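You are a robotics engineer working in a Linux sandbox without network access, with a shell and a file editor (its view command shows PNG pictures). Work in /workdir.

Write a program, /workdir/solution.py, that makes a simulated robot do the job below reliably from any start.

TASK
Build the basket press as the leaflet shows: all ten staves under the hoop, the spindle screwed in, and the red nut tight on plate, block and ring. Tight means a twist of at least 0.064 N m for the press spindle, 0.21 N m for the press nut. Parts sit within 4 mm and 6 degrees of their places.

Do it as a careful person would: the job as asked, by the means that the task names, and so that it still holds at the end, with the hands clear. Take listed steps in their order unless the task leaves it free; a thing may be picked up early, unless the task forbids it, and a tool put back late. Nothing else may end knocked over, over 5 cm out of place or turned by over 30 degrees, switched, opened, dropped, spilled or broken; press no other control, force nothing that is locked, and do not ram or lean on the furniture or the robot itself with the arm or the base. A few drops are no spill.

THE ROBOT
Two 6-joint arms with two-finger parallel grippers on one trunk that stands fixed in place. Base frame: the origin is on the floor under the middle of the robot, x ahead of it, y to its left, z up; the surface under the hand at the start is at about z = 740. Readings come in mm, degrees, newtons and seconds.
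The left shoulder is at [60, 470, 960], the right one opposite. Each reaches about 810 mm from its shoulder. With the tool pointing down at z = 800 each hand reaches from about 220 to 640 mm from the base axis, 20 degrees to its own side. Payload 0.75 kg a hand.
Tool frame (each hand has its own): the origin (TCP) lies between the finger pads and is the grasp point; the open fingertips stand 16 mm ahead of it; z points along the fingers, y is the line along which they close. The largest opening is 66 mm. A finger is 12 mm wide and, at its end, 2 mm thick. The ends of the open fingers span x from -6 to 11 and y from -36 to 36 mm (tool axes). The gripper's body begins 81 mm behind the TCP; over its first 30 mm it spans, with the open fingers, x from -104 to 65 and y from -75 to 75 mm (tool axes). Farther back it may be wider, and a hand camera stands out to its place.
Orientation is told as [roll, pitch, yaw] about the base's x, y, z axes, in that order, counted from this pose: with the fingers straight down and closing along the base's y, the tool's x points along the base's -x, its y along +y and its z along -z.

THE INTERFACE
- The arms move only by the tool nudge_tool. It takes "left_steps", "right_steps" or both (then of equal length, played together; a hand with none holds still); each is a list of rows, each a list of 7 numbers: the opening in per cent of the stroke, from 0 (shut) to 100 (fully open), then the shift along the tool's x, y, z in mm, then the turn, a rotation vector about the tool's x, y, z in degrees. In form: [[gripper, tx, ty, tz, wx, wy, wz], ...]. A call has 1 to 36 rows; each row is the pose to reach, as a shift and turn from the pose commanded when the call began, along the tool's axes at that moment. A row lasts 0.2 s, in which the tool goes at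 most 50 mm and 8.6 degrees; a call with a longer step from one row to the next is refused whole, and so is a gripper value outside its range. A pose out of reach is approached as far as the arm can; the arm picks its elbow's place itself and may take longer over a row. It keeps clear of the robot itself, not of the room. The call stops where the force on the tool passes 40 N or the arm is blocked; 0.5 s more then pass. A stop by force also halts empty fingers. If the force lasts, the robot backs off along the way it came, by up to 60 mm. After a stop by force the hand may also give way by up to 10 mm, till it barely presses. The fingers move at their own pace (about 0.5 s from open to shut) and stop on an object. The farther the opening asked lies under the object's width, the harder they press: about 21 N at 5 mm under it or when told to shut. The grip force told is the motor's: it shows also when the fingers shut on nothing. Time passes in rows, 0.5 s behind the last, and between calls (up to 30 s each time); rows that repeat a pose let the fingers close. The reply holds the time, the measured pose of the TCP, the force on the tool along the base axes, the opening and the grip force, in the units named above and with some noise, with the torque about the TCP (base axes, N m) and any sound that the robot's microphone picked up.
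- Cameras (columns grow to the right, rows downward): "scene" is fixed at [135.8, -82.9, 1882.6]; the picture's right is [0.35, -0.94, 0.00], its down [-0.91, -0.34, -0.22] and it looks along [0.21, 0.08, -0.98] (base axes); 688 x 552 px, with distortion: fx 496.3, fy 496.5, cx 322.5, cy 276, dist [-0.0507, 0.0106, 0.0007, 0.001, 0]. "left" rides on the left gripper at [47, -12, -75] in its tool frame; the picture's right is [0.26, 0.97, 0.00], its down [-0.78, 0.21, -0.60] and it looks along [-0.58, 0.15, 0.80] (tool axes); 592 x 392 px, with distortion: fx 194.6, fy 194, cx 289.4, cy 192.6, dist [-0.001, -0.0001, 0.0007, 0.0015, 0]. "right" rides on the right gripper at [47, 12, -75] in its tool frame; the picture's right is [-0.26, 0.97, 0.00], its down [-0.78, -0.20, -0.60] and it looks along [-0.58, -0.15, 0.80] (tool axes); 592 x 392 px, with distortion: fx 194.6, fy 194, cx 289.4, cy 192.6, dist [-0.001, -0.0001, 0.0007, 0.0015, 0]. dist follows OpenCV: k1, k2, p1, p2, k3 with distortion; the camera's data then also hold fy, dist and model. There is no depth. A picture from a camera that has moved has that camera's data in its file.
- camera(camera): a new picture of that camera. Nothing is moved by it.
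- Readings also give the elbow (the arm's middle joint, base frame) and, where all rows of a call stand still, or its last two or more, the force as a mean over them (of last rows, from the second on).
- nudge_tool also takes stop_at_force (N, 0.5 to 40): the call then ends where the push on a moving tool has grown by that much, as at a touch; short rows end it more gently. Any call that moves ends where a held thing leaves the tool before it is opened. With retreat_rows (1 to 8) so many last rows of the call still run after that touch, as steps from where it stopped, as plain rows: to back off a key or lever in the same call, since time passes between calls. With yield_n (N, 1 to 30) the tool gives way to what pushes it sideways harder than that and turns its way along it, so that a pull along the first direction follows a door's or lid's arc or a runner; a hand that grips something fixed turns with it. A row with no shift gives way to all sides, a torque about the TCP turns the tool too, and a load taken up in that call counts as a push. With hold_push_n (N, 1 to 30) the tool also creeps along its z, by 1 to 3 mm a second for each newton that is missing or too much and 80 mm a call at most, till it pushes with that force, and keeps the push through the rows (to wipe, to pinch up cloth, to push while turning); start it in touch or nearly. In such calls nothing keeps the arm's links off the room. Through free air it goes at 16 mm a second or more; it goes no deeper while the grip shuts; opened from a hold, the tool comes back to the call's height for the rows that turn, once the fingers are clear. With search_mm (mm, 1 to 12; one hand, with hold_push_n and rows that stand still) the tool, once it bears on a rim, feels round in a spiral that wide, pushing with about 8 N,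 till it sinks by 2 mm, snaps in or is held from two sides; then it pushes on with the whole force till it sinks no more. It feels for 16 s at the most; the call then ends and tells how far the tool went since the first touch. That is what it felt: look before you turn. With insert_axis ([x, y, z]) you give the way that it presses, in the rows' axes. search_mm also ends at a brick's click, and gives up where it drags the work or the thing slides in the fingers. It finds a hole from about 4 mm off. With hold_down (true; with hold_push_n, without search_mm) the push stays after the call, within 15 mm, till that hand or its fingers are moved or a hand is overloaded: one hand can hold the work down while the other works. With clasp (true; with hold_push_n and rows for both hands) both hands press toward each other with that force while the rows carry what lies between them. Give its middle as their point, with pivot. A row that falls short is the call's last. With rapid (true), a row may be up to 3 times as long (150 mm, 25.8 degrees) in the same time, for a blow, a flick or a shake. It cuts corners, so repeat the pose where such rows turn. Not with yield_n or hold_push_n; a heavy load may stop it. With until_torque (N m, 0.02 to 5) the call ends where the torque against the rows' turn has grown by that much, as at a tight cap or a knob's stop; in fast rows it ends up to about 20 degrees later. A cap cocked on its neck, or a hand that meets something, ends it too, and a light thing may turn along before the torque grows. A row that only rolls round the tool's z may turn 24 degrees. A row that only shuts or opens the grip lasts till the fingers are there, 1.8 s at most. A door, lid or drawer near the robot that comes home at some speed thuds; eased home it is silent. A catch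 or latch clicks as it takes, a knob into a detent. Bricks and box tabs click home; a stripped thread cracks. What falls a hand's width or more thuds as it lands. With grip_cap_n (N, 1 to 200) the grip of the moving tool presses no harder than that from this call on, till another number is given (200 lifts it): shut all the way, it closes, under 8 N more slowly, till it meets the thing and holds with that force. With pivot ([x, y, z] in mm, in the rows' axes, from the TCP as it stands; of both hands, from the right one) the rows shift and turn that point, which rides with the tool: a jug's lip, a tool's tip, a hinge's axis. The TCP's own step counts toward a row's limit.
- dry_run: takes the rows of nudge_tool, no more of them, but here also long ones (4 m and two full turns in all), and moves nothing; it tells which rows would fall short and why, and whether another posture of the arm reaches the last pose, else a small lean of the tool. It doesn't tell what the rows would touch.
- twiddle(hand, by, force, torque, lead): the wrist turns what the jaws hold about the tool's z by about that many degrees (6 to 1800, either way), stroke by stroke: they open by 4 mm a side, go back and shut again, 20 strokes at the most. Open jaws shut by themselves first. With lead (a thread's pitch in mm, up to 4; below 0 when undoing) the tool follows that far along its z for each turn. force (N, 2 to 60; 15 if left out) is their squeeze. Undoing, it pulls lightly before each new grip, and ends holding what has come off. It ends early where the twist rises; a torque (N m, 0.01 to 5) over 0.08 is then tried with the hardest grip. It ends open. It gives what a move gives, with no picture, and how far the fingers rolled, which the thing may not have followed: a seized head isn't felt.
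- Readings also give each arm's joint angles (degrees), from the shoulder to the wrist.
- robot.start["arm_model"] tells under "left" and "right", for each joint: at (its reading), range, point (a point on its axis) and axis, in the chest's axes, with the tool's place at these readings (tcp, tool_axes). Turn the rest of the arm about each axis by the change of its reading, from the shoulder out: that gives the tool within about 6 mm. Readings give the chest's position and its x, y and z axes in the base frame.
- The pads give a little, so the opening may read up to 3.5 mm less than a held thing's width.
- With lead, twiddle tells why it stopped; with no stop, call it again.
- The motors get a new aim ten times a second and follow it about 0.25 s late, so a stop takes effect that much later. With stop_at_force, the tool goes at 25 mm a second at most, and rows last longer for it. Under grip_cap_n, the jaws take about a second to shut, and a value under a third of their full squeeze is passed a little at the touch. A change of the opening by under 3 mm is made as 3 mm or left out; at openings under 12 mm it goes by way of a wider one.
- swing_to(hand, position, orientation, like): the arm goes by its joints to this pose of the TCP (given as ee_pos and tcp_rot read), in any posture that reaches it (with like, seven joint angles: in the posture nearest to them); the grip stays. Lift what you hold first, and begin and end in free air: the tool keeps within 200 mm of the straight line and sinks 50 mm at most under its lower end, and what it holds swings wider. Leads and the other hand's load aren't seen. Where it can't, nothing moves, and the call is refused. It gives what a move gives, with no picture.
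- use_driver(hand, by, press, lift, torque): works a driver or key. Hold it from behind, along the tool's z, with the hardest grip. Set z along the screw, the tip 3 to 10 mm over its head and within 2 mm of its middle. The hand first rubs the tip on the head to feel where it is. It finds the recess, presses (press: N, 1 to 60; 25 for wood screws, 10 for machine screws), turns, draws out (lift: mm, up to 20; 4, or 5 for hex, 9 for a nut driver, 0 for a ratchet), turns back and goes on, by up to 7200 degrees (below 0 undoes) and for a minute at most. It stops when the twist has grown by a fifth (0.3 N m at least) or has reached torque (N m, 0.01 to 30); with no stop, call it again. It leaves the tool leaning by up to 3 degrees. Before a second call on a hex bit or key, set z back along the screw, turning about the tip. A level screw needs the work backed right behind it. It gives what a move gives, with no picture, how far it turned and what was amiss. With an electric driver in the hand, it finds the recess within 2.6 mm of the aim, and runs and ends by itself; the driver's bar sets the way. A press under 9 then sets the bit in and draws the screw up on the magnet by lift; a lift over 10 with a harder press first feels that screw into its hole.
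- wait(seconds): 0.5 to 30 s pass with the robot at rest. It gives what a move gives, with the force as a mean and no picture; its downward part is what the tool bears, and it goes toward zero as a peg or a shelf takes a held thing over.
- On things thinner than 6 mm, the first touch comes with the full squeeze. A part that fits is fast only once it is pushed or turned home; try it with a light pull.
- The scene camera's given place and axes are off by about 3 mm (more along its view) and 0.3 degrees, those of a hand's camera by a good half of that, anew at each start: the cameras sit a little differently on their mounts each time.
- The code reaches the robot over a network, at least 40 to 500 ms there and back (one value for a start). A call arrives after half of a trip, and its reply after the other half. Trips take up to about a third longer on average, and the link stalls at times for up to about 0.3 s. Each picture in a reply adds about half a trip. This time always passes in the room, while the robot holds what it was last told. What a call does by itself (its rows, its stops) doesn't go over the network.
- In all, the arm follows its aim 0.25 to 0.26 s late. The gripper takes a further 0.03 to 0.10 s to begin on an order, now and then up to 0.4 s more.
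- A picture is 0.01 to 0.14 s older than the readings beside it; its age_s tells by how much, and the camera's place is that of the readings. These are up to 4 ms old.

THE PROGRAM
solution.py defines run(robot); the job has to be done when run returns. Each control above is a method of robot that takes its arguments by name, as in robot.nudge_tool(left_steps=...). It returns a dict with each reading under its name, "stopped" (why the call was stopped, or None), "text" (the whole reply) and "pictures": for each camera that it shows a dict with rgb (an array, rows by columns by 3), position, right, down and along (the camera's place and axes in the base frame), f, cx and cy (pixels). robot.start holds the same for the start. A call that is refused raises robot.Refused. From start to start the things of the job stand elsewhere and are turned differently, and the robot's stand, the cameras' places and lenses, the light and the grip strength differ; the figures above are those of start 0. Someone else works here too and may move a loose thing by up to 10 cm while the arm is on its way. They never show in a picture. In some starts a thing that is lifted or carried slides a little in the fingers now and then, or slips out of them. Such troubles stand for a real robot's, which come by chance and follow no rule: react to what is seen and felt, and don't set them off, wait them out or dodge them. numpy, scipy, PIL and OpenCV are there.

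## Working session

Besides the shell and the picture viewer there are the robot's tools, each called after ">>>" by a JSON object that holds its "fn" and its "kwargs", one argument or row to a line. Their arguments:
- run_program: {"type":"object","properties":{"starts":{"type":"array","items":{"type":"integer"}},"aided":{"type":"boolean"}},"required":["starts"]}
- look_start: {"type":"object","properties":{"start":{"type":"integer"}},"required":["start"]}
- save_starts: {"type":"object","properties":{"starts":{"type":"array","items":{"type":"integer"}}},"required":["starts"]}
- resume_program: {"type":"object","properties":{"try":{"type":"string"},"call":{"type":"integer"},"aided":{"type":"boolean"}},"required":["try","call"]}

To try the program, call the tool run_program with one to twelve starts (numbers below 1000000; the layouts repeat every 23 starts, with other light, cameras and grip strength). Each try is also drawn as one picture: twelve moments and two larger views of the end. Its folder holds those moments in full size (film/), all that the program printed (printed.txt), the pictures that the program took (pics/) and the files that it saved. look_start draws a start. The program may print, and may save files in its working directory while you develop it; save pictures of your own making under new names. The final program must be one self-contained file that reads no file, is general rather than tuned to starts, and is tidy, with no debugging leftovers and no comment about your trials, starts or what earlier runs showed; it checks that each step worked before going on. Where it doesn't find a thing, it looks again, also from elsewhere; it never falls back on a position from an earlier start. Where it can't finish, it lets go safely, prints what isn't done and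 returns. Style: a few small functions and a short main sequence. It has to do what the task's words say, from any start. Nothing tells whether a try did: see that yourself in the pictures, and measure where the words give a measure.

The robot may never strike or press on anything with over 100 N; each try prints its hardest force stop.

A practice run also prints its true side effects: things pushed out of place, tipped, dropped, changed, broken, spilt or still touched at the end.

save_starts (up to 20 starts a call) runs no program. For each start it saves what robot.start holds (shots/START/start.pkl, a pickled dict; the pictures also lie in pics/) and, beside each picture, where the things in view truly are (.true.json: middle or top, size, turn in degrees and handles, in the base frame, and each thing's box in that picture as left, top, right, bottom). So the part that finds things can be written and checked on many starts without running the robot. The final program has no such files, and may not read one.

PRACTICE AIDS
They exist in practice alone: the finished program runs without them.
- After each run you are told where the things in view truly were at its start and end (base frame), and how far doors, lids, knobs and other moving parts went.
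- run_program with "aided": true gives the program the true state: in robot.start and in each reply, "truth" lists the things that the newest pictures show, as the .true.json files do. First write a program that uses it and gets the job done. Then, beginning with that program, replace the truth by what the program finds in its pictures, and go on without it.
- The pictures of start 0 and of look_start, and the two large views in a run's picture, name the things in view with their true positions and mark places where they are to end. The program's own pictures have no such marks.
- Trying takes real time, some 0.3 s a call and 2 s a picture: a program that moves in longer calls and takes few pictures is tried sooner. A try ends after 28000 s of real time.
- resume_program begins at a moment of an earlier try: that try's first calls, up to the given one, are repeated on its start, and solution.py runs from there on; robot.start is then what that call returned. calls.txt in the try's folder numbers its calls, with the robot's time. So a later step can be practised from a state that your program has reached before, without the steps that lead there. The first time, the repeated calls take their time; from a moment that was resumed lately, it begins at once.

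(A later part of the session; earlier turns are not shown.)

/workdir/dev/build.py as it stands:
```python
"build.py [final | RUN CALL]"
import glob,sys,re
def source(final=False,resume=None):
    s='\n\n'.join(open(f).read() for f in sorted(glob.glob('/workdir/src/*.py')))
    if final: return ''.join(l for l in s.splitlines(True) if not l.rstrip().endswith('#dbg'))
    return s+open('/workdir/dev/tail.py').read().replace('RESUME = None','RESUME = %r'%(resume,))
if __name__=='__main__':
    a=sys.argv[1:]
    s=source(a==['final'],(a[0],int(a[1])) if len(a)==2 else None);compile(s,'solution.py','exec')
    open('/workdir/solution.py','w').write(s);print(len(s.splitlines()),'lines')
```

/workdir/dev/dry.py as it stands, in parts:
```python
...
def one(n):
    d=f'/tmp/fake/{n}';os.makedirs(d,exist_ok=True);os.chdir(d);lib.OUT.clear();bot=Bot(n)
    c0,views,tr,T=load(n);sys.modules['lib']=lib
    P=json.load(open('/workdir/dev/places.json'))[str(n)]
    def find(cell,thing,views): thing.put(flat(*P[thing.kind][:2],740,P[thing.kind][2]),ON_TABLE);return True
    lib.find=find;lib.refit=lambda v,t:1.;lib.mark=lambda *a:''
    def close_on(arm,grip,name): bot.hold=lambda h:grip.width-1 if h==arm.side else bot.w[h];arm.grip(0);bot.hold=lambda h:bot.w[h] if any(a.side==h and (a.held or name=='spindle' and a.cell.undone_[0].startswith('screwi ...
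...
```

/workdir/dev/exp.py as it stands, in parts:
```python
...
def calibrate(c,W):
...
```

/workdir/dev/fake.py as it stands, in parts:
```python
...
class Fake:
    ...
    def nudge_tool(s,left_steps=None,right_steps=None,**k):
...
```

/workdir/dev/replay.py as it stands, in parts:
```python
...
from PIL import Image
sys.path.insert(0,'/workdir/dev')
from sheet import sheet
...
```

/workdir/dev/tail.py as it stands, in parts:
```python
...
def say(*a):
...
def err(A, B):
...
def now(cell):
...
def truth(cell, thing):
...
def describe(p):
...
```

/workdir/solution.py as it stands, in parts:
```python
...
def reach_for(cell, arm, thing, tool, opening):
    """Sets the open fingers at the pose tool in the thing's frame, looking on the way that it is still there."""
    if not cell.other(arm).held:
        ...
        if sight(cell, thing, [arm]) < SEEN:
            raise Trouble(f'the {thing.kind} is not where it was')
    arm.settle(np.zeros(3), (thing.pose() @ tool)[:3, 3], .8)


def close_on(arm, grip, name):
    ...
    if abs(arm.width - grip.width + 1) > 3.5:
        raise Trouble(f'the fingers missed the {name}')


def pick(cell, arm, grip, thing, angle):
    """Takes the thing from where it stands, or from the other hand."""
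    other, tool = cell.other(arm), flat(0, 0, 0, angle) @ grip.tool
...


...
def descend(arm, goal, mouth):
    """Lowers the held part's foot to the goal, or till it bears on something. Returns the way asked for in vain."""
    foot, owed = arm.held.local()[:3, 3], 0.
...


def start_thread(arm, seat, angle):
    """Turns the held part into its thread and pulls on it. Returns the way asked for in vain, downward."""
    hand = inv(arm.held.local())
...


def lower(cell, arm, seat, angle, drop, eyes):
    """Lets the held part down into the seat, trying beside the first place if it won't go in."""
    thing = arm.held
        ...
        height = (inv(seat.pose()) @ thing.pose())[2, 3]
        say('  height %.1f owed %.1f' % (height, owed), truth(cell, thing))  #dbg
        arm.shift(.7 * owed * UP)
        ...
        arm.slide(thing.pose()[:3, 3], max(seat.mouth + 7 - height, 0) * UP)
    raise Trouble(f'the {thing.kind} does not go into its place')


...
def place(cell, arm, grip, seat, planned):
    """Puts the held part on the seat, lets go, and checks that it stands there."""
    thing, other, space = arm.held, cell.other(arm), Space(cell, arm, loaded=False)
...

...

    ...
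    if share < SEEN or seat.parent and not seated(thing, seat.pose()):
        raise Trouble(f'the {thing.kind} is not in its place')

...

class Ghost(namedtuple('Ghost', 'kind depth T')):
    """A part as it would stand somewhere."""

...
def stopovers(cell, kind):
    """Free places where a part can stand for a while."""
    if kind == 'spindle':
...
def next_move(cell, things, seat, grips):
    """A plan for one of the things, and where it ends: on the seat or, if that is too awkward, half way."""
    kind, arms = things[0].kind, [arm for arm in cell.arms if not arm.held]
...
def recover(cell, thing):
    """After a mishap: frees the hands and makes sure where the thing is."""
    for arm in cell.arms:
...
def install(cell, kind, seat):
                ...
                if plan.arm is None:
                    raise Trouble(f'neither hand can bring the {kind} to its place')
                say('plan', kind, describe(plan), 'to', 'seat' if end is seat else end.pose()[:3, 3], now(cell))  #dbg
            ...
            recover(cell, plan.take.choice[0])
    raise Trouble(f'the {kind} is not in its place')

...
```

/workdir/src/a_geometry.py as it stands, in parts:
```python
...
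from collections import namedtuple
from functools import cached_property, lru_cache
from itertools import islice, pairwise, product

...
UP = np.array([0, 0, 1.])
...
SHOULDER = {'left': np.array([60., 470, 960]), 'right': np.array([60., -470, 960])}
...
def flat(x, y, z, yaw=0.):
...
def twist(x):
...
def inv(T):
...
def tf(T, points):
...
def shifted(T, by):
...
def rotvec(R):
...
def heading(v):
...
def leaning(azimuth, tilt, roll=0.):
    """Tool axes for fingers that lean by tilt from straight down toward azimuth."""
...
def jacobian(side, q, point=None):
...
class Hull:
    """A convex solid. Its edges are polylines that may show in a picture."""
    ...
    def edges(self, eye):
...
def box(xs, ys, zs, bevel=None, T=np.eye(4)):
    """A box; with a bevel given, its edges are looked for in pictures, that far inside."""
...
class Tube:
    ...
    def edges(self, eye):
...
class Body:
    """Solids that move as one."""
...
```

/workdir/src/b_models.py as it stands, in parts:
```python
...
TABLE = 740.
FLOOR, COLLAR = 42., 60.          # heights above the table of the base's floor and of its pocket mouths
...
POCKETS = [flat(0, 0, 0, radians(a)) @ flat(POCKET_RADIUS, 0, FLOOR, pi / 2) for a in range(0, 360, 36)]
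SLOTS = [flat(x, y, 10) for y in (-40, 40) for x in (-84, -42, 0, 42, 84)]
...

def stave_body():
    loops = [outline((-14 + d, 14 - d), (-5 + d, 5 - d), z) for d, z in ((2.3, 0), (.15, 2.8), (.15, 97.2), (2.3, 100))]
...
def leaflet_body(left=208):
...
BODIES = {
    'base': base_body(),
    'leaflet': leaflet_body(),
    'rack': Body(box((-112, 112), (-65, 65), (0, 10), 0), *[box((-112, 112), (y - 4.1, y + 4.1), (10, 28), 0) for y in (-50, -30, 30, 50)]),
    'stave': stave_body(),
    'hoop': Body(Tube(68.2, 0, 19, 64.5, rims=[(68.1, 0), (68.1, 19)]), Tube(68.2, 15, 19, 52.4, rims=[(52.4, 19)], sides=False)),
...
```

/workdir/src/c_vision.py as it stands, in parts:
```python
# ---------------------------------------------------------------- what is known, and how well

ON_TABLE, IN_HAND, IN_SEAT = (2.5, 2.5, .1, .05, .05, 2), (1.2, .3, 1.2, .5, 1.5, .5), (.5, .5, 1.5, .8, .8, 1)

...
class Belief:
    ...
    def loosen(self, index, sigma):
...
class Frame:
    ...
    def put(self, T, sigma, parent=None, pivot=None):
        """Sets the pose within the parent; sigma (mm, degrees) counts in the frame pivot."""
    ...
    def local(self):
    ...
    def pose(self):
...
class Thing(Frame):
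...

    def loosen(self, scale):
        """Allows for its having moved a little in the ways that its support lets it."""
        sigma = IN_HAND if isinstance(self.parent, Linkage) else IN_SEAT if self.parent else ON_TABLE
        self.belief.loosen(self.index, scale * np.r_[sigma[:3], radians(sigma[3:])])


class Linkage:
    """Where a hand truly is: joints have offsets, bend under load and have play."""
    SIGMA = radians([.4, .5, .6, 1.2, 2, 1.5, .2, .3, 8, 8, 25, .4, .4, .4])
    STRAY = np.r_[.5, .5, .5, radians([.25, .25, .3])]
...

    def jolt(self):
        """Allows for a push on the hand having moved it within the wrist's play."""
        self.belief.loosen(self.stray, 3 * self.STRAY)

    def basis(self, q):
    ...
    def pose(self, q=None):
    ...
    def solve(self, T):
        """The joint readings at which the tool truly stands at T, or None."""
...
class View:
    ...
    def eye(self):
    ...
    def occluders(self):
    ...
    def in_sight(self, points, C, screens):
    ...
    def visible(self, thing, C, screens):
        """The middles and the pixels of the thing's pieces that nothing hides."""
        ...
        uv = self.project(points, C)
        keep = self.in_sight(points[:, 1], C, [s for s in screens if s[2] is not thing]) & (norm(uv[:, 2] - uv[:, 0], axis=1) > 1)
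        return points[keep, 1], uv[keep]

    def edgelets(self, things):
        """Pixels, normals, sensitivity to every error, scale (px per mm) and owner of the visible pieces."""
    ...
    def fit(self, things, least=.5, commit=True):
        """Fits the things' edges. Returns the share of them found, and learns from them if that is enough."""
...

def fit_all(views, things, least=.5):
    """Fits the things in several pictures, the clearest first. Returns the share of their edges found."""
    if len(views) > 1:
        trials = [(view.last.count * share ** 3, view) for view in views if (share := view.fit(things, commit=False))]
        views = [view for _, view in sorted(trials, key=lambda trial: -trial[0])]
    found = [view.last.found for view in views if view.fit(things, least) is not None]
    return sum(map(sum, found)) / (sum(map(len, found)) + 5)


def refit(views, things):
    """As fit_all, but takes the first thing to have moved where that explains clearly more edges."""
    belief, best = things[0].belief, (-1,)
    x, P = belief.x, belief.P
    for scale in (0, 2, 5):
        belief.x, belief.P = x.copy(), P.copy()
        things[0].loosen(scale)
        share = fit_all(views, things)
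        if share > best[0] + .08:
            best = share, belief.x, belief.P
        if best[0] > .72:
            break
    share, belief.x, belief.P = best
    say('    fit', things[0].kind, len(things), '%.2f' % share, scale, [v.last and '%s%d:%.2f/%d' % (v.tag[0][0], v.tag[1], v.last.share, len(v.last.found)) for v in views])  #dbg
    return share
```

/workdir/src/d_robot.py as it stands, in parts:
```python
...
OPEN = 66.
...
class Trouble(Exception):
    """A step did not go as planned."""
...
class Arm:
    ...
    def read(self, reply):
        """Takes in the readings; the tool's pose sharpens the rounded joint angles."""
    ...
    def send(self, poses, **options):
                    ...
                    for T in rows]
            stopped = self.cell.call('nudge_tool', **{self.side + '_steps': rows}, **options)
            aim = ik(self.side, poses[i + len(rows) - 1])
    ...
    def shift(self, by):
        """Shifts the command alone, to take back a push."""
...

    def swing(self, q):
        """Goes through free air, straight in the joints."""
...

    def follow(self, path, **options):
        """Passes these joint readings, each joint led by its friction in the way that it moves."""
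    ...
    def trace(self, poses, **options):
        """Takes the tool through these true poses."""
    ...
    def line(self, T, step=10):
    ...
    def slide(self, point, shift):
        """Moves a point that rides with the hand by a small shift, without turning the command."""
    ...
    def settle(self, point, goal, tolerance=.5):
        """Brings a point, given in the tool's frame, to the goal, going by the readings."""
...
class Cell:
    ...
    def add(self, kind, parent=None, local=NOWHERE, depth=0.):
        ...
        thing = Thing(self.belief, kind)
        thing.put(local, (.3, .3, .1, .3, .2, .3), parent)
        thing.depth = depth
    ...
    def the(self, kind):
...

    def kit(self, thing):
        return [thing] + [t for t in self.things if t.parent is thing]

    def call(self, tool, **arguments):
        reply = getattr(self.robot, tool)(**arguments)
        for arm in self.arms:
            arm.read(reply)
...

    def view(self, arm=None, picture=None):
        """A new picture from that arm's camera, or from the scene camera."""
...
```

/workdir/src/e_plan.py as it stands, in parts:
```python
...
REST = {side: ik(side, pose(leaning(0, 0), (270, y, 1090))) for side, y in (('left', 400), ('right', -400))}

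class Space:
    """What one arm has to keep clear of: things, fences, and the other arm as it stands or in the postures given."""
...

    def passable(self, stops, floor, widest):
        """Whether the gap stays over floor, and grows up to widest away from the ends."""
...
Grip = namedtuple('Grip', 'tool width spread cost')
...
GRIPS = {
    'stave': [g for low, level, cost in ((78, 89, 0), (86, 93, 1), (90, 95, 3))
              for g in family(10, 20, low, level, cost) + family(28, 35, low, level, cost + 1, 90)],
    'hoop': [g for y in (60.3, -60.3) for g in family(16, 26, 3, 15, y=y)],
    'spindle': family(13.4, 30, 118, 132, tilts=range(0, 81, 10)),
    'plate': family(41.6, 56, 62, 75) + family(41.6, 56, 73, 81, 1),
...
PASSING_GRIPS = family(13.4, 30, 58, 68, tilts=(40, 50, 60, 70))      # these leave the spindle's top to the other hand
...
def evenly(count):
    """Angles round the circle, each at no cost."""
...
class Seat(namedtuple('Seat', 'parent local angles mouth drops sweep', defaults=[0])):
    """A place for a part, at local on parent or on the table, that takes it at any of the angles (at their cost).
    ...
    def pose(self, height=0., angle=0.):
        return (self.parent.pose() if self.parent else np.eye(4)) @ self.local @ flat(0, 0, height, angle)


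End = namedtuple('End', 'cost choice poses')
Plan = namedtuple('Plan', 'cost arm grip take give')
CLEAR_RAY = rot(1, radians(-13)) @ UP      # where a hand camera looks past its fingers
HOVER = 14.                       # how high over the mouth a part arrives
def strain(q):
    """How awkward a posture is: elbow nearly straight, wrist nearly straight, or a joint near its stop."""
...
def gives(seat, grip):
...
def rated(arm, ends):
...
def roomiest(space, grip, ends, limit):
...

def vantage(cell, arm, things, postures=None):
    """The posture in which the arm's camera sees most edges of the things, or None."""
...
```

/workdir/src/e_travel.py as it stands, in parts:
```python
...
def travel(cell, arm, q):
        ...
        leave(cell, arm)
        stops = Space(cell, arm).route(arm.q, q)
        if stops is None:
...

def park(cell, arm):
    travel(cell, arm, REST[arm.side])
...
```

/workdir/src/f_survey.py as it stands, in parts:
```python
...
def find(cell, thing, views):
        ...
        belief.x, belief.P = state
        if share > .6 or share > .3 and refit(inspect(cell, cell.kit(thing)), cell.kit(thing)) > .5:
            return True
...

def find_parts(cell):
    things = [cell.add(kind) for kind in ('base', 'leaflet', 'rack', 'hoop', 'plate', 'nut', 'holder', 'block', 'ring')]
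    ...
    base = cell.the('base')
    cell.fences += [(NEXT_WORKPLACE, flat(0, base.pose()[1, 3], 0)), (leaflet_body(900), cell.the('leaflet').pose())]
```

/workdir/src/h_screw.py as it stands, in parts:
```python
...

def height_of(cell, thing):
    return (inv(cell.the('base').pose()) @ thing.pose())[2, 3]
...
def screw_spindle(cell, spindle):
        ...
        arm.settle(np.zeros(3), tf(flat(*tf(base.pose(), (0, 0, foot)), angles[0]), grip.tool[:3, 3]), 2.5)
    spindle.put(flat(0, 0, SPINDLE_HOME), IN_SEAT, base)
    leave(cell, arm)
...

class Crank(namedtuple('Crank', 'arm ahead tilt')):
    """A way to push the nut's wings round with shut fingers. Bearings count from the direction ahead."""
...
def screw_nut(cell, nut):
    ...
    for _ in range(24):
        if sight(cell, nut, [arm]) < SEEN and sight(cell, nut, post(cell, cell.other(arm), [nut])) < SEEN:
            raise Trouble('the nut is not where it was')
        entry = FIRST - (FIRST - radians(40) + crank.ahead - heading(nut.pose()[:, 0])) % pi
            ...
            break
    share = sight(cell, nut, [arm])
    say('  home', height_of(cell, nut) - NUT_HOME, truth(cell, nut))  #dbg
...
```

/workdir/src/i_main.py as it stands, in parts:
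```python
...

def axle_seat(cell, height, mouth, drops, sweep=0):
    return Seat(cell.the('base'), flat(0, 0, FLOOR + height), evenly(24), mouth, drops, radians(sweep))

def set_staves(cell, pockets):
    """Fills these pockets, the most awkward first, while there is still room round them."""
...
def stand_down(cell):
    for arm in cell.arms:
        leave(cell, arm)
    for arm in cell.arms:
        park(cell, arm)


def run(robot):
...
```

```bash
cd /workdir && rm -rf /tmp/src_bak_1 && cp -r src /tmp/src_bak_1 && cat > /tmp/edit1.py <<'EOF'
import re
def sub(f,a,b):
    p='/workdir/src/'+f;s=open(p).read();assert s.count(a)==1,(f,a,s.count(a));open(p,'w').write(s.replace(a,b))
def cut(f,start,end,new):
    p='/workdir/src/'+f;s=open(p).read();i=s.index(start);j=s.index(end,i) if end else len(s);open(p,'w').write(s[:i]+new+s[j:])
EOF
cp /tmp/edit1.py dev/ed.py; cat > /tmp/e.py <<'EOF'
import sys;sys.path.insert(0,'/workdir/dev')
from ed import *
sub('b_models.py',"def stave_body():",'''def rack_body():
    dividers = [[(x + d, y - 5.8, 28), (x + d, y + 5.8, 28)] for x, d, y in product((-63, -21, 21, 63), (-6, 6), (-40, 40))]
    return Body(Hull(list(product((-112, 112), (-65, 65), (0, 9))), dividers), box((-112, 112), (-65, 65), (0, 10), 0),
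                *[box((-107.5, 107.5), (y - 4.1, y + 4.1), (10, 28), 0) for y in (-50, -30, 30, 50)])


def stave_body():''')
cut('b_models.py',"    'rack': Body(","    'stave':","    'rack': rack_body(),\n")
# vision
sub('c_vision.py','''        keep = self.in_sight(points[:, 1], C, [s for s in screens if s[2] is not thing]) & (norm(uv[:, 2] - uv[:, 0], axis=1) > 1)
''','''        length = norm(uv[:, 2] - uv[:, 0], axis=1)
        keep = self.in_sight(points[:, 1], C, [s for s in screens if s[2] is not thing]) & (length > 1) & (length < 20)
''')
cut('c_vision.py',"def fit_all(",None,'''def fit_all(views, things, least=.5):
    """Fits the things in several pictures, the clearest first. Returns the share of their edges found."""
    if len(views) > 1:
        trials = [(view.last.count * share ** 3, view) for view in views if (share := view.fit(things, commit=False))]
        views = [view for _, view in sorted(trials, key=lambda trial: -trial[0])]
    found = [view.last.found for view in views if view.fit(things, least) is not None]
    return sum(map(sum, found)) / (sum(map(len, found)) + 5)


def refit(views, things, loose):
    """As fit_all, but takes the loose frames to have moved where that explains clearly more edges."""
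    belief, best = things[0].belief, (-1,)
    x, P = belief.x, belief.P
    tried = []  #dbg
    for scale in (0, 2, 5) if loose else (0,):
        belief.x, belief.P = x.copy(), P.copy()
        for frame in loose:
            frame.loosen(scale)
        share = fit_all(views, things)
        tried.append('%.2f' % share)  #dbg
        if share > best[0] + .08:
            best = share, belief.x, belief.P
            tried[-1] += '*'  #dbg
        if best[0] > .72:
            break
    share, belief.x, belief.P = best
    say('    fit', things[0].kind, len(things), *tried, *[v.last and '%s%d:%.2f/%d' % (v.tag[0][0], v.tag[1], v.last.share, len(v.last.found)) for v in views])  #dbg
    return share
''')
sub('c_vision.py','''    def jolt(self):
        """Allows for a push on the hand having moved it within the wrist's play."""
        self.belief.loosen(self.stray, 3 * self.STRAY)
''','''    def loosen(self, scale):
        """Allows for the hand having moved within the wrist's play."""
        self.belief.loosen(self.stray, scale * self.STRAY)

    def doubt(self, q):
        """How unsure the hand's place is at these readings."""
        A = (jacobian(self.side, q) * np.c_[[1, 1, 1, 100, 100, 100]]) @ self.basis(q)
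        return np.trace(A @ self.belief.P[np.ix_(self.index, self.index)] @ A.T) ** .5
''')
sub('c_vision.py',"ON_TABLE, IN_HAND, IN_SEAT = (2.5, 2.5, .1, .05, .05, 2), (1.2, .3, 1.2, .5, 1.5, .5), (.5, .5, 1.5, .8, .8, 1)",
"ON_TABLE, IN_HAND, IN_SEAT = (2.5, 2.5, .1, .05, .05, 2), (1.2, .3, 1.2, .5, 1.5, .5), (.3, .3, .1, .3, .3, .3)")
# robot
cut('d_robot.py',"    def swing(self, q):","    def follow(",'')
sub('d_robot.py',"thing.put(local, (.3, .3, .1, .3, .2, .3), parent)","thing.put(local, IN_SEAT, parent)")
cut('d_robot.py',"    def call(self, tool","    def view(",'''    def nudge(self, **arguments):
        reply = self.robot.nudge_tool(**arguments)
        for arm in self.arms:
            arm.read(reply)
        return reply['stopped']

''')
sub('d_robot.py',"self.cell.call('nudge_tool', **{","self.cell.nudge(**{")
sub('d_robot.py','''    def kit(self, thing):
        return [thing] + [t for t in self.things if t.parent is thing]
''','''    def kit(self, thing):
        return [thing] + [t for t in self.things if t.parent is thing]

    def standing(self):
        return [t for t in self.things if not isinstance(t.parent, Linkage)]
''')
# planning
cut('e_plan.py',"    def passable(","# ------",'''    def crowding(self, path, floor, limit):
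        """What a path costs for its length and for gaps that don't grow from floor at its ends up to 40 mm."""
        cost = len(path) / 4
        for i, q in enumerate(path):
            need = min(floor + 4 * min(i, len(path) - 1 - i), 40)
            gap = self.gap(q, self.arm.width, need)
            cost += (need - gap) ** 2 / max(gap, 1)
            if gap < min(floor, 4) or cost > limit:
                return np.inf
        return cost

    def route(self, a, b):
        """Joint readings that lead through free air from a to b, or None."""
        floor = min(self.gap(q, self.arm.width) for q in (a, b)) - 1.5
        raised, rest = np.array([0, -1., 0, 0, 0, 0]), REST[self.arm.side]
        best, least = None, np.inf
        for via, (i, j) in product(([], [rest]), sorted(product((0, .15, .35), repeat=2), key=sum)):
            path = joint_path([a, a + i * raised, *via, b + j * raised, b])
            cost = self.crowding(path, floor, least)
            best, least = (path, cost) if cost < least else (best, least)
            if least < len(path) / 4 + 2:
                break
        return best


''')
sub('e_plan.py',"class Space:",'''def joint_path(stops):
    """Even steps through these joint readings, none of which takes the hand much over 30 mm."""
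    reached = np.cumsum([0, *norm(np.diff(stops, axis=0) * [650, 650, 500, 260, 300, 230], axis=1) + 1e-6])
    at = np.linspace(0, reached[-1], int(reached[-1] / 30) + 2)[1:]
    return np.array([np.interp(at, reached, angles) for angles in np.transpose(stops)]).T


class Space:''')
cut('e_plan.py',"def vantage(",None,'''def viewpoints(space, target, distances, rolls=(0,)):
    """Easy postures in the open from which the arm's camera looks at the target."""
    arm = space.arm
    for turn, tilt, distance, roll in product(range(-45, 46, 15), (15, 35, 55, 70), distances, rolls):
        R = leaning(heading(target - SHOULDER[arm.side]) + radians(turn), radians(tilt), radians(roll))
        q = arm.link.solve(pose(R, target - R @ (distance * CLEAR_RAY + arm.mount[:3, 3])))
        if strain(q) < 6 and space.gap(q, OPEN, 30) > 29:
            yield q


def vantage(cell, arm, things, postures=None):
    """The posture in which the arm's camera sees most edges of the things, or None."""
    view = cell.view(arm, cell.robot.start['pictures'][arm.side])

    def seen(q):
        view.stances[arm.link] = q, OPEN
        return sum(np.sqrt(len(view.visible(thing, view.eye(), view.occluders())[0])) for thing in things)

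    target = tf(things[0].pose(), things[0].body.middle)
    return max(viewpoints(Space(cell, arm, postures), target, (200, 260, 340, 450)), key=seen, default=None)
''')
cut('e_travel.py',"        stops = Space(cell, arm).route","def park",'''        path = Space(cell, arm).route(arm.q, q)
        if path is None:
            raise Trouble(f'no free way for the {arm.side} arm')
        arm.follow(path)


''')
sub('f_survey.py',"refit(inspect(cell, cell.kit(thing)), cell.kit(thing)) > .5","refit(inspect(cell, cell.kit(thing)), cell.kit(thing), [thing]) > .5")
sub('f_survey.py',"def find_parts(cell):",'''def calibrate(cell, arm):
    """Looks at the base from those postures in which the hand's place is least sure."""
    postures = list(viewpoints(Space(cell, arm), cell.the('base').pose()[:3, 3], [330], (0, 60, -60, 120, -120)))
    for _ in range(4):
        say('  doubt', np.percentile([arm.link.doubt(q) for q in postures], [0, 50, 100]), len(postures))  #dbg
        travel(cell, arm, max(postures, key=arm.link.doubt))
        before = arm.link.pose()  #dbg
        refit([cell.view(arm)], cell.things, [arm.link])
        say('  calibrated', np.degrees(arm.q), err(arm.link.pose(), before))  #dbg
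    park(cell, arm)


def find_parts(cell):''')
sub('f_survey.py',"(leaflet_body(900), cell.the('leaflet').pose())]\n","(leaflet_body(900), cell.the('leaflet').pose())]\n    for arm in cell.arms:\n        calibrate(cell, arm)\n")
EOF
python3 /tmp/e.py; cat dev/sv.py dev/fake.py | head -120
```

```text
"survey logs -> (cell, views, truth)"
from lib import *
from logbot import Replay
def load(s):
    r=Replay(glob.glob(f'/workdir/runs/02[89]_start{s}')[0].split('/')[-1]);c=Cell(r);views=[];T={};st={}
    for n,k,rep in r.log:
        for t in rep.get('truth') or []:
            if t['name']=='oak stave': st[tuple(t['centre'])]=t
            else: T[t['name']]=t
    while r.n+1<len(r.log):
        n,k,_=r.log[r.n+1]
        if n=='camera': views.append(c.view({a.side:a for a in c.arms}.get(k['camera'])))
        else: c.call(n)
    tr={}
    for name,kind in (('basket hoop','hoop'),('press plate','plate'),('pressure block','block'),('thrust ring','ring'),('press spindle','holder'),('press nut','nut')):
        t=T[name];tr[kind]=flat(*t['centre'][:2],740,radians(t['yaw']-90*(kind=='nut')))
    tr['rack']=flat(*np.mean(list(st),0)[:2],740,radians(list(st.values())[0]['yaw']));assert len(st)==10
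    return c,views,tr,T
"kinematic stand-in: ideal play, blank pictures"
from lib import *
class Fake:
    class Refused(Exception): pass
    def __init__(s,start=0):
        s.start=r=pickle.load(open(f'/workdir/shots/{start}/start.pkl','rb'));s.q={};s.c={};s.w={};s.mount={};s.t=0;s.n=0;s.pics=0;s.hold=lambda h:10.
        for h in SHOULDER:
            s.q[h]=radians(np.delete(r[h+'_joint angles'],2))*JOINT_SIGN[h];s.c[h]=s.q[h]-sag(h,s.q[h])[0];s.w[h]=66.
            s.mount[h]=inv(fk(h,s.q[h]))@camera_pose(r['pictures'][h])
    def reply(s):
        r={'stopped':None,'text':'','time':s.t};s.n+=1
        for h in SHOULDER:
            T=fk(h,s.q[h]);r[h+'_ee_pos']=T[:3,3].tolist();r[h+'_tcp_rot']=Rotation.from_matrix(T[:3,:3]@DOWNWARD).as_euler('xyz',degrees=True).tolist()
            r[h+'_joint angles']=np.insert(np.degrees(s.q[h]*JOINT_SIGN[h]),2,0).tolist();r[h+'_gripper_width']=s.w[h];r[h+'_contact_force']=r[h+'_wrist_torque']=[0,0,0]
        return r
    def go(s,h,T):
        c=ik(h,T)
        if c is None: print('FAKE: out of reach');return
        s.c[h]=c;m,b=sag(h,s.q[h]);m,b=sag(h,c+m);s.q[h]=np.clip(s.q[h],c+m-b,c+m+b)
    def swing_to(s,hand,position,orientation,like):
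        s.go(hand,pose(Rotation.from_euler('xyz',orientation,degrees=True).as_matrix()@DOWNWARD,position));s.t+=2.2;return s.reply()
    def nudge_tool(s,left_steps=None,right_steps=None,**k):
        for h,rows in (('left',left_steps),('right',right_steps)):
            if rows:
                assert len(rows)<=36;json.dumps(rows);json.dumps(k);A=P=fk(h,s.c[h])
                for r in rows:
                    T=A@twist(np.r_[r[1:4],radians(r[4:])]);E=inv(P)@T;assert 0<=r[0]<=100
                    if norm(E[:3,3])>50 or norm(rotvec(E[:3,:3]))>radians(8.6): raise s.Refused('long row')
                    s.go(h,T);P=T;s.w[h]=r[0]*.66 if r[0]>0 else s.hold(h)
                s.t+=.2*len(rows)+.8
        return s.reply()
    def wait(s,seconds): s.t+=seconds;return s.reply()
    def camera(s,camera):
        p=dict(s.start['pictures'][camera]);p['rgb']=p['rgb']*0;s.pics+=1;s.t+=.4
        if camera!='scene':
            C=fk(camera,s.q[camera])@s.mount[camera];p.update(position=C[:3,3],right=C[:3,0],down=C[:3,1],along=C[:3,2])
        return {'pictures':{camera:p}}
if __name__=='__main__':
    import runpy,os,time;os.makedirs('/tmp/fake',exist_ok=True);os.chdir('/tmp/fake');f=Fake(int(sys.argv[1]) if sys.argv[1:] else 0);t=time.time()
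    runpy.run_path('/workdir/solution.py')['run'](f);print('calls',f.n,'pics',f.pics,'sim',f.t,'cpu',time.time()-t)
```

```bash
cd /workdir && cat > src/g_handle.py <<'EOF'
# ---------------------------------------------------------------- picking and placing

SEEN = .45                        # the share of a thing's edges that proves it to be there
OFFSETS = [(0, 0), (0, 0), (1.5, 0), (-.8, 1.3), (-.8, -1.3)]


def sight(cell, eyes, anchor, without=None):
    """New pictures, fitted to the anchor and its parts, and to all else if little of that shows.

    Returns them and the share of the anchor's edges found.
    """
    views, loose = [cell.view(eye) for eye in eyes], [eye.link for eye in eyes]
    kit = [t for t in cell.kit(anchor) if t is not without] if anchor else []
    if not kit or sum(len(view.edgelets(kit)[0]) for view in views) < 100:
        refit(views, [t for t in cell.standing() if t not in kit and t is not without], loose)
        loose = []
    if not kit:
        return views, 0
    return views, refit(views, kit, loose + [anchor] * (anchor.kind != 'base'))


def watch(cell, arm, eyes, anchor=None):
    """Finds out anew how the held part lies in the fingers and over the anchor."""
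    refit(sight(cell, eyes, anchor)[0], [arm.held], [arm.held])


def turned(A, B):
    return norm(rotvec(A[:3, :3].T @ B[:3, :3]))


def reach_for(cell, arm, thing, tool, opening):
    """Sets the open fingers at the pose tool in the thing's frame, looking on the way that it is still there."""
    if not cell.other(arm).held:
        park(cell, cell.other(arm))
    leave(cell, arm)
    arm.grip(opening)
    back = approach(cell, arm, thing.pose() @ tool, 45)
    for look in range(4):
        if sight(cell, [arm], thing.parent if isinstance(thing.parent, Thing) else thing)[1] < SEEN:
            raise Trouble(f'the {thing.kind} is not where it was')
        if look and turned(arm.link.pose(), thing.pose() @ tool) < radians(2.5):
            break
        arm.line(shifted(thing.pose() @ tool, 4 * back))
    arm.settle(np.zeros(3), (thing.pose() @ tool)[:3, 3], .8)


def close_on(arm, grip, name):
    arm.grip(0)
    if abs(arm.width - grip.width + 1) > 3.5:
        raise Trouble(f'the fingers missed the {name}')


def pick(cell, arm, grip, thing, angle):
    """Takes the thing from where it stands, or from the other hand."""
    other, support, tool = cell.other(arm), thing.parent, flat(0, 0, 0, angle) @ grip.tool
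    reach_for(cell, arm, thing, tool, grip.spread)
    miss = inv(arm.link.pose()) @ thing.pose() @ tool
    close_on(arm, grip, thing.kind)
    say('  gripped', arm.width, 'miss', miss[:3, 3], np.degrees(rotvec(miss[:3, :3])))  #dbg
    squared = twist([miss[0, 3], 0, miss[2, 3], 0, rotvec(miss[:3, :3])[1], 0])
    thing.put(squared @ inv(grip.tool), IN_HAND, arm.link, pose(p=(3, 0, 8)))
    arm.held = thing
    if other.held:
        other.held = None
        other.grip(grip.spread + 10)
        park(cell, other)
    elif support and support.kind != 'base':
        support.loosen(.3)
    arm.settle(np.zeros(3), arm.link.pose()[:3, 3] + (thing.depth + 10) * UP, 3)
    thing.depth = 0
    leave(cell, arm)
    refit([cell.view(arm)], [thing], [thing])
    say('  in hand', err(thing.local() @ grip.tool, np.eye(4)), truth(cell, thing))  #dbg


def align(cell, arm, seat, angle, offset, eyes):
    """Brings the held part square over the seat, its foot a little above the mouth."""
    thing = arm.held
    for look in range(5):
        if not look or turned(thing.pose(), seat.pose(0, angle)) > radians(2) and look < 3:
            arm.line(seat.pose(seat.mouth + 7, angle) @ inv(thing.local()))
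        watch(cell, arm, eyes, seat.parent)
        goal = tf(seat.pose(seat.mouth + 5), (*offset, 0))
        miss = norm((goal - thing.pose()[:3, 3]) * [1, 1, .3])
        say('  align', err(thing.pose(), seat.pose(seat.mouth + 5, angle)), truth(cell, thing))  #dbg
        arm.settle(thing.local()[:3, 3], goal)
        if miss < 2.5 and (look > 1 or turned(thing.pose(), seat.pose(0, angle)) < radians(2)):
            return


def descend(arm, goal, mouth):
    """Lowers the held part's foot to the goal, or till it bears on something. Returns the way asked for in vain."""
    foot, owed = arm.held.local()[:3, 3], 0.
    at = tf(arm.link.pose(), foot)
    while owed < 9 and at[2] > goal[2] + .5:
        step = min(at[2] - goal[2] + 1, 5 if at[2] > mouth - 12 else 12)
        across = (goal - at)[:2] * (at[2] > mouth + 1.5 and owed < 2)
        arm.slide(at, np.r_[across, -step])
        before, at = at, tf(arm.link.pose(), foot)
        owed = max(owed + step - before[2] + at[2], 0)
        say('  down', at - goal, '%.1f' % owed, arm.force)  #dbg
    return owed


def wiggle(arm, seat, angle, drop):
    """Rocks a part that sticks on its way in. Returns the way asked for in vain, downward."""
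    hand, aim = inv(arm.held.local()), max(seat.height(arm.held) - 10, drop - 2)
    arm.trace([seat.pose(aim, angle + radians(a)) @ hand for a in (0, 1.5, 3, 1, -1, -3, -1, 1, 2, 0, 0)])
    say('  wiggled', err(arm.held.pose(), seat.pose(0, angle)), arm.force)  #dbg
    return max(seat.height(arm.held) - aim, 0)


def start_thread(arm, seat, angle):
    """Turns the held part into its thread and pulls on it. Returns the way asked for in vain, downward."""
    hand = inv(arm.held.local())
    arm.trace([seat.pose(-5, a) @ hand for a in np.linspace(angle, angle - seat.sweep, 10)[1:]])
    at = arm.link.pose()[:3, 3]
    arm.slide(at, 22 * UP)
    say('  pulled', arm.link.pose()[:3, 3] - at, arm.force, truth(arm.cell, arm.held))  #dbg
    return arm.link.pose()[2, 3] - at[2] - 22


def lower(cell, arm, seat, angle, drop, eyes):
    """Lets the held part down into the seat, trying beside the first place if it won't go in."""
    thing = arm.held
    for attempt, offset in enumerate(OFFSETS):
        enough = 6 if seat.sweep else max(drop + 3.5, min(seat.mouth - (8 if attempt < 2 else 5.5), drop + 12))
        align(cell, arm, seat, angle, offset, eyes)
        owed = descend(arm, tf(seat.pose(drop), (*offset, -2 * (drop == 0))), seat.pose(seat.mouth)[2, 3])
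        if seat.sweep:
            owed = start_thread(arm, seat, angle)
        elif seat.height(thing) > drop + 4:
            owed = wiggle(arm, seat, angle, drop)
        arm.link.loosen(3)
        watch(cell, arm, eyes, seat.parent)
        height = seat.height(thing)
        say('  height %.1f owed %.1f' % (height, owed), truth(cell, thing))  #dbg
        arm.shift(.7 * owed * UP)
        if height < enough:
            return
        arm.slide(thing.pose()[:3, 3], max(seat.mouth + 7 - height, 0) * UP)
    raise Trouble(f'the {thing.kind} does not go into its place')


def confirm(cell, thing, seat, angle, eyes):
    """Makes sure in new pictures that the thing is down on the seat."""
    there = seat.local @ flat(0, 0, 0, angle)
    thing.put(there, (.5, .5, 6, .8, .8, 10 if thing.kind == 'nut' else 1) if seat.parent else ON_TABLE, seat.parent)
    views = sight(cell, eyes, seat.parent, thing)[0]
    share = refit(views, [thing], [] if seat.parent else [thing])
    say('  placed', err(thing.pose(), seat.pose(0, angle)), truth(cell, thing))  #dbg
    if share < SEEN or seat.height(thing) > 4:
        raise Trouble(f'the {thing.kind} is not in its place')
    if seat.parent and thing.kind != 'nut':
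        thing.put(there, IN_SEAT, seat.parent)


def place(cell, arm, grip, seat, planned=None):
    """Puts the held part on the seat, lets go, and checks that it stands there."""
    thing, other, space = arm.held, cell.other(arm), Space(cell, arm, loaded=False)
    grip = grip._replace(tool=inv(thing.local()))
    planned = roomiest(space, grip, rated(arm, gives(seat, grip)), np.inf).choice or planned
    if planned is None:
        raise Trouble(f'no room to put the {thing.kind} down')
    angle, drop = planned

    def tool(height, turn=0.):
        return seat.pose(height, angle - turn) @ inv(thing.local())

    approach(cell, arm, tool(seat.mouth + HOVER), 12)
    watch(cell, arm, [arm], seat.parent)
    eyes = [arm]
    if thing.kind != 'stave':
        arm.line(tool(seat.mouth + HOVER))
        postures = [arm.link.solve(T) for T in (tool(drop), tool(drop, seat.sweep), tool(drop + 50, seat.sweep))]
        eyes += post(cell, other, [thing, seat.parent or thing], [arm.q] + [q for q in postures if q is not None])
    lower(cell, arm, seat, angle, drop, eyes)
    arm.grip(grip.spread)
    arm.held, thing.depth = None, seat.mouth
    thing.put(seat.local @ flat(0, 0, 0, angle - seat.sweep), IN_SEAT, seat.parent)
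    leave(cell, arm)
    confirm(cell, thing, seat, angle - seat.sweep, eyes)


# ---------------------------------------------------------------- getting a part to its seat

OFFER = Seat(None, flat(380, 0, 810), {radians(a): 0 for a in (-90, -75, 75, 90)}, 0, (0,))      # held out in the air


class Ghost(namedtuple('Ghost', 'kind depth T')):
    """A part as it would stand somewhere."""

    def pose(self):
        return self.T


def pocket(cell, k):
    return Seat(cell.the('base'), POCKETS[k], evenly(2), 18, (0, 5, 9))


def stopovers(cell, kind):
    """Free places where a part can stand for a while."""
    if kind == 'spindle':
        return [Seat(cell.the('holder'), flat(0, 0, 6), evenly(24), 34, (0, 8))]
    if kind == 'stave':
        feet = np.array([thing.pose()[:3, 3] for thing in cell.standing()])
        seats = [Seat(cell.the('rack'), S, evenly(2), 18, (0, 5, 9)) for S in SLOTS]
        seats += [pocket(cell, k) for k in range(5 if len(cell.fitted) < 5 else 10)]
        return [seat for seat in seats if norm(feet - seat.pose()[:3, 3], axis=1).min() > 15]
    spots = [flat(x, y, TABLE) for y in (0, 70, -70, 140, -140, 250, -250) for x in (360, 300, 420)]
    return [Seat(None, T, evenly(24), 0, (1,)) for T in spots
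            if all(t.body.distance(tf(inv(t.pose()) @ T, BODIES[kind].cloud), 30) > 25 for t in cell.standing())]


def next_move(cell, things, seat, grips):
    """A plan for one of the things, and where it ends: on the seat or, if that is too awkward, half way."""
    kind, arms = things[0].kind, [arm for arm in cell.arms if not arm.held]
    plan, end = choose(cell, things, seat, grips, arms), seat
    ideal = choose(cell, [], seat, grips, arms) if plan.cost > 15 else plan
    least = plan.cost - 10
    if len(arms) == 2 and ideal.cost < least:
        if kind == 'spindle':
            first = choose(cell, things, OFFER, PASSING_GRIPS, [cell.other(ideal.arm)])
            return (first, OFFER) if first.cost < least else (plan, seat)
        for stop in islice(stopovers(cell, kind), 12):
            second = choose(cell, [Ghost(kind, stop.mouth, stop.pose())], seat, grips, arms)
            first = choose(cell, things, stop, grips, arms) if second.cost < least else second
            if max(first.cost, second.cost) < least:
                plan, end, least = first, stop, max(first.cost, second.cost) - 2
    return plan, end


def put_away(cell, arm):
    """Sets down what the hand holds in a free place."""
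    thing = arm.held
    grip = Grip(inv(thing.local()), arm.width, min(arm.width + 10, OPEN), 0)
    for seat in stopovers(cell, thing.kind):
        with suppress(Trouble):
            if arm.held and arm.width > 4:
                place(cell, arm, grip, seat)


def recover(cell, thing):
    """After a mishap: frees the hands and makes sure where the thing is."""
    for arm in cell.arms:
        if arm.held:
            put_away(cell, arm)
        if arm.held:
            arm.held.put(flat(*arm.held.pose()[:2, 3], TABLE), ON_TABLE)
            arm.held = None
        if arm.opening == 0:
            arm.grip(arm.width + 10)
        leave(cell, arm)
    support = thing.parent or thing
    if refit(inspect(cell, [thing, support]), cell.kit(support), [support]) < SEEN + .1:
        survey(cell, [support])


def install(cell, kind, seat):
    """Brings a part of that kind onto the seat."""
    things, grips = [t for t in cell.things if t.kind == kind and t not in cell.fitted], GRIPS[kind]
    for _ in range(8):
        plan, end = next_move(cell, things, seat, grips)
        if plan.arm is None:
            raise Trouble(f'neither hand can bring the {kind} to its place')
        say('plan', kind, describe(plan), 'to', 'seat' if end is seat else end.pose()[:3, 3], now(cell))  #dbg
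        thing = plan.take.choice[0]
        try:
            pick(cell, plan.arm, plan.grip, *plan.take.choice)
            things = [thing]
            if end is OFFER:
                travel(cell, plan.arm, plan.arm.link.solve(plan.give.poses[0]))
            else:
                place(cell, plan.arm, plan.grip, end, plan.give.choice)
            if end is seat:
                return cell.fitted.append(thing)
        except Trouble as trouble:
            print(f'Trying again: {trouble}.')
            say('TROUBLE', trouble, now(cell))  #dbg
            grips = [grip for grip in grips if grip is not plan.grip]
            with suppress(Trouble):
                recover(cell, thing)
    raise Trouble(f'the {kind} is not in its place')
EOF
cat > /tmp/e.py <<'EOF'
import sys;sys.path.insert(0,'/workdir/dev')
from ed import *
sub('a_geometry.py',"from functools import cached_property, lru_cache\n","from contextlib import suppress\nfrom functools import lru_cache\n")
sub('e_plan.py',"@ self.local @ flat(0, 0, height, angle)\n","""@ self.local @ flat(0, 0, height, angle)

    def height(self, thing):
        return (inv(self.pose()) @ thing.pose())[2, 3]
""")
cut('h_screw.py',"    spindle.put(flat(0, 0, SPINDLE_HOME)","class Crank",'''    leave(cell, arm)
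    confirm(cell, spindle, axle_seat(cell, SPINDLE_HOME - FLOOR), 0, [arm])


''')
cut('i_main.py',"def axle_seat","def set_staves",'')
sub('h_screw.py',"def height_of(",'''def axle_seat(cell, height, mouth=0, drops=(0,), sweep=0):
    return Seat(cell.the('base'), flat(0, 0, FLOOR + height), evenly(24), mouth, drops, radians(sweep))


def height_of(''')
sub('h_screw.py',"""        if sight(cell, nut, [arm]) < SEEN and sight(cell, nut, post(cell, cell.other(arm), [nut])) < SEEN:
            raise""","""        if refit(sight(cell, [arm], base, nut)[0], [nut], []) < SEEN:
            raise""")
cut('h_screw.py',"    share = sight(cell, nut, [arm])",None,'''    if not tight:
        raise Trouble('the nut is not tight')
    confirm(cell, nut, axle_seat(cell, NUT_HOME - FLOOR), yaw, [arm])
''')
EOF
python3 /tmp/e.py; sed -i 's/else: c.call(n)/else:\n            rep=getattr(r,n)()\n            for a in c.arms: a.read(rep)/' dev/sv.py; sed -i 's/lib.refit=lambda v,t:1./lib.refit=lambda *a:1./; s/c0,views,tr,T=load(n);//' dev/dry.py
export OMP_NUM_THREADS=1 OPENBLAS_NUM_THREADS=1; (python3 dev/dry.py 0 5 > /tmp/d1.txt 2>&1 &) ; python3 dev/dry.py 10 21 > /tmp/d2.txt 2>&1; sleep 20; cat /tmp/d1.txt /tmp/d2.txt
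```

```text
The press is built.
0 calls 651 pics 192 sim 1612 cpu 78 L10/w28/t50/z104/d0 | L5/w28/t20/z104/d0 | L1/w10/t30/z97/d0 | L2/w10/t20/z96/d0 | L2/w10/t20/z96/d0 | L2/w10/t20/z96/d0 to [486.54  35.23 782.  ] | R4/w10/t50/z96/d0 | L2/w10/t40/z97/d0 | L2/w10/t20/z96/d0 | L19/w28/t50/z108/d9 | L3/w10/t30/z105/d0 | hoop R11/w16/t40/z22/d8 | spindle R2/w13/t50/z136/d0 | strokes left 100 L0/w13/t40/z137 | plate R9/w42/t50/z91/d28 | block R8/w52/t40/z24/d3 | ring R7/w36/t40/z22/d8 | nut L7/w30/t30/z24/d0 | crank left [-41.97  40.  ]
Stopped: neither hand can bring the stave to its place.
Not done: the first five staves, the other five staves, the hoop, starting the spindle, screwing the spindle in, the plate, the block, the ring, starting the nut, tightening the nut
5 calls 20 pics 17 sim 93 cpu 3 
Stopped: neither hand can bring the spindle to its place.
Not done: starting the spindle, screwing the spindle in, the plate, the block, the ring, starting the nut, tightening the nut
10 calls 219 pics 100 sim 560 cpu 31 L3/w10/t40/z97/d0 | L1/w10/t20/z96/d0 | L1/w10/t10/z95/d0 | L1/w10/t20/z96/d0 | L1/w10/t10/z95/d0 | L15/w28/t30/z109/d9 | L3/w10/t40/z97/d0 | L1/w10/t10/z95/d0 | L1/w10/t20/z96/d0 | L1/w10/t10/z95/d0 | hoop L14/w16/t40/z22/d8 | spindle R1/w13/t40/z77/d0 to [380.   0. 810.]
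The press is built.
21 calls 592 pics 172 sim 1455 cpu 85 R5/w28/t20/z104/d0 | R3/w10/t40/z97/d0 | R1/w10/t30/z97/d0 | R1/w10/t20/z96/d0 | R1/w10/t20/z96/d0 | R1/w10/t30/z97/d0 | R1/w10/t30/z97/d0 | R4/w10/t40/z105/d5 | R8/w10/t50/z104/d0 | L4/w28/t20/z96/d0 to [432.42 110.69 750.  ] | R7/w10/t40/z105/d5 | hoop R8/w16/t30/z22/d8 | spindle R0/w13/t20/z136/d0 | strokes right 100 R0/w13/t20/z136 | plate R3/w42/t20/z91/d12 | block R15/w52/t40/z24/d3 | ring R6/w36/t30/z22/d3 | nut R2/w30/t10/z22/d0 | crank right [22.21 25.  ]
```

```bash
cd /workdir && export OMP_NUM_THREADS=1 OPENBLAS_NUM_THREADS=1; python3 dev/build.py; nohup python3 dev/dry.py 1 2 3 4 6 7 8 9 11 12 13 14 15 16 17 18 19 20 22 > /tmp/d1.txt 2>&1 &
```

```text
1824 lines
```

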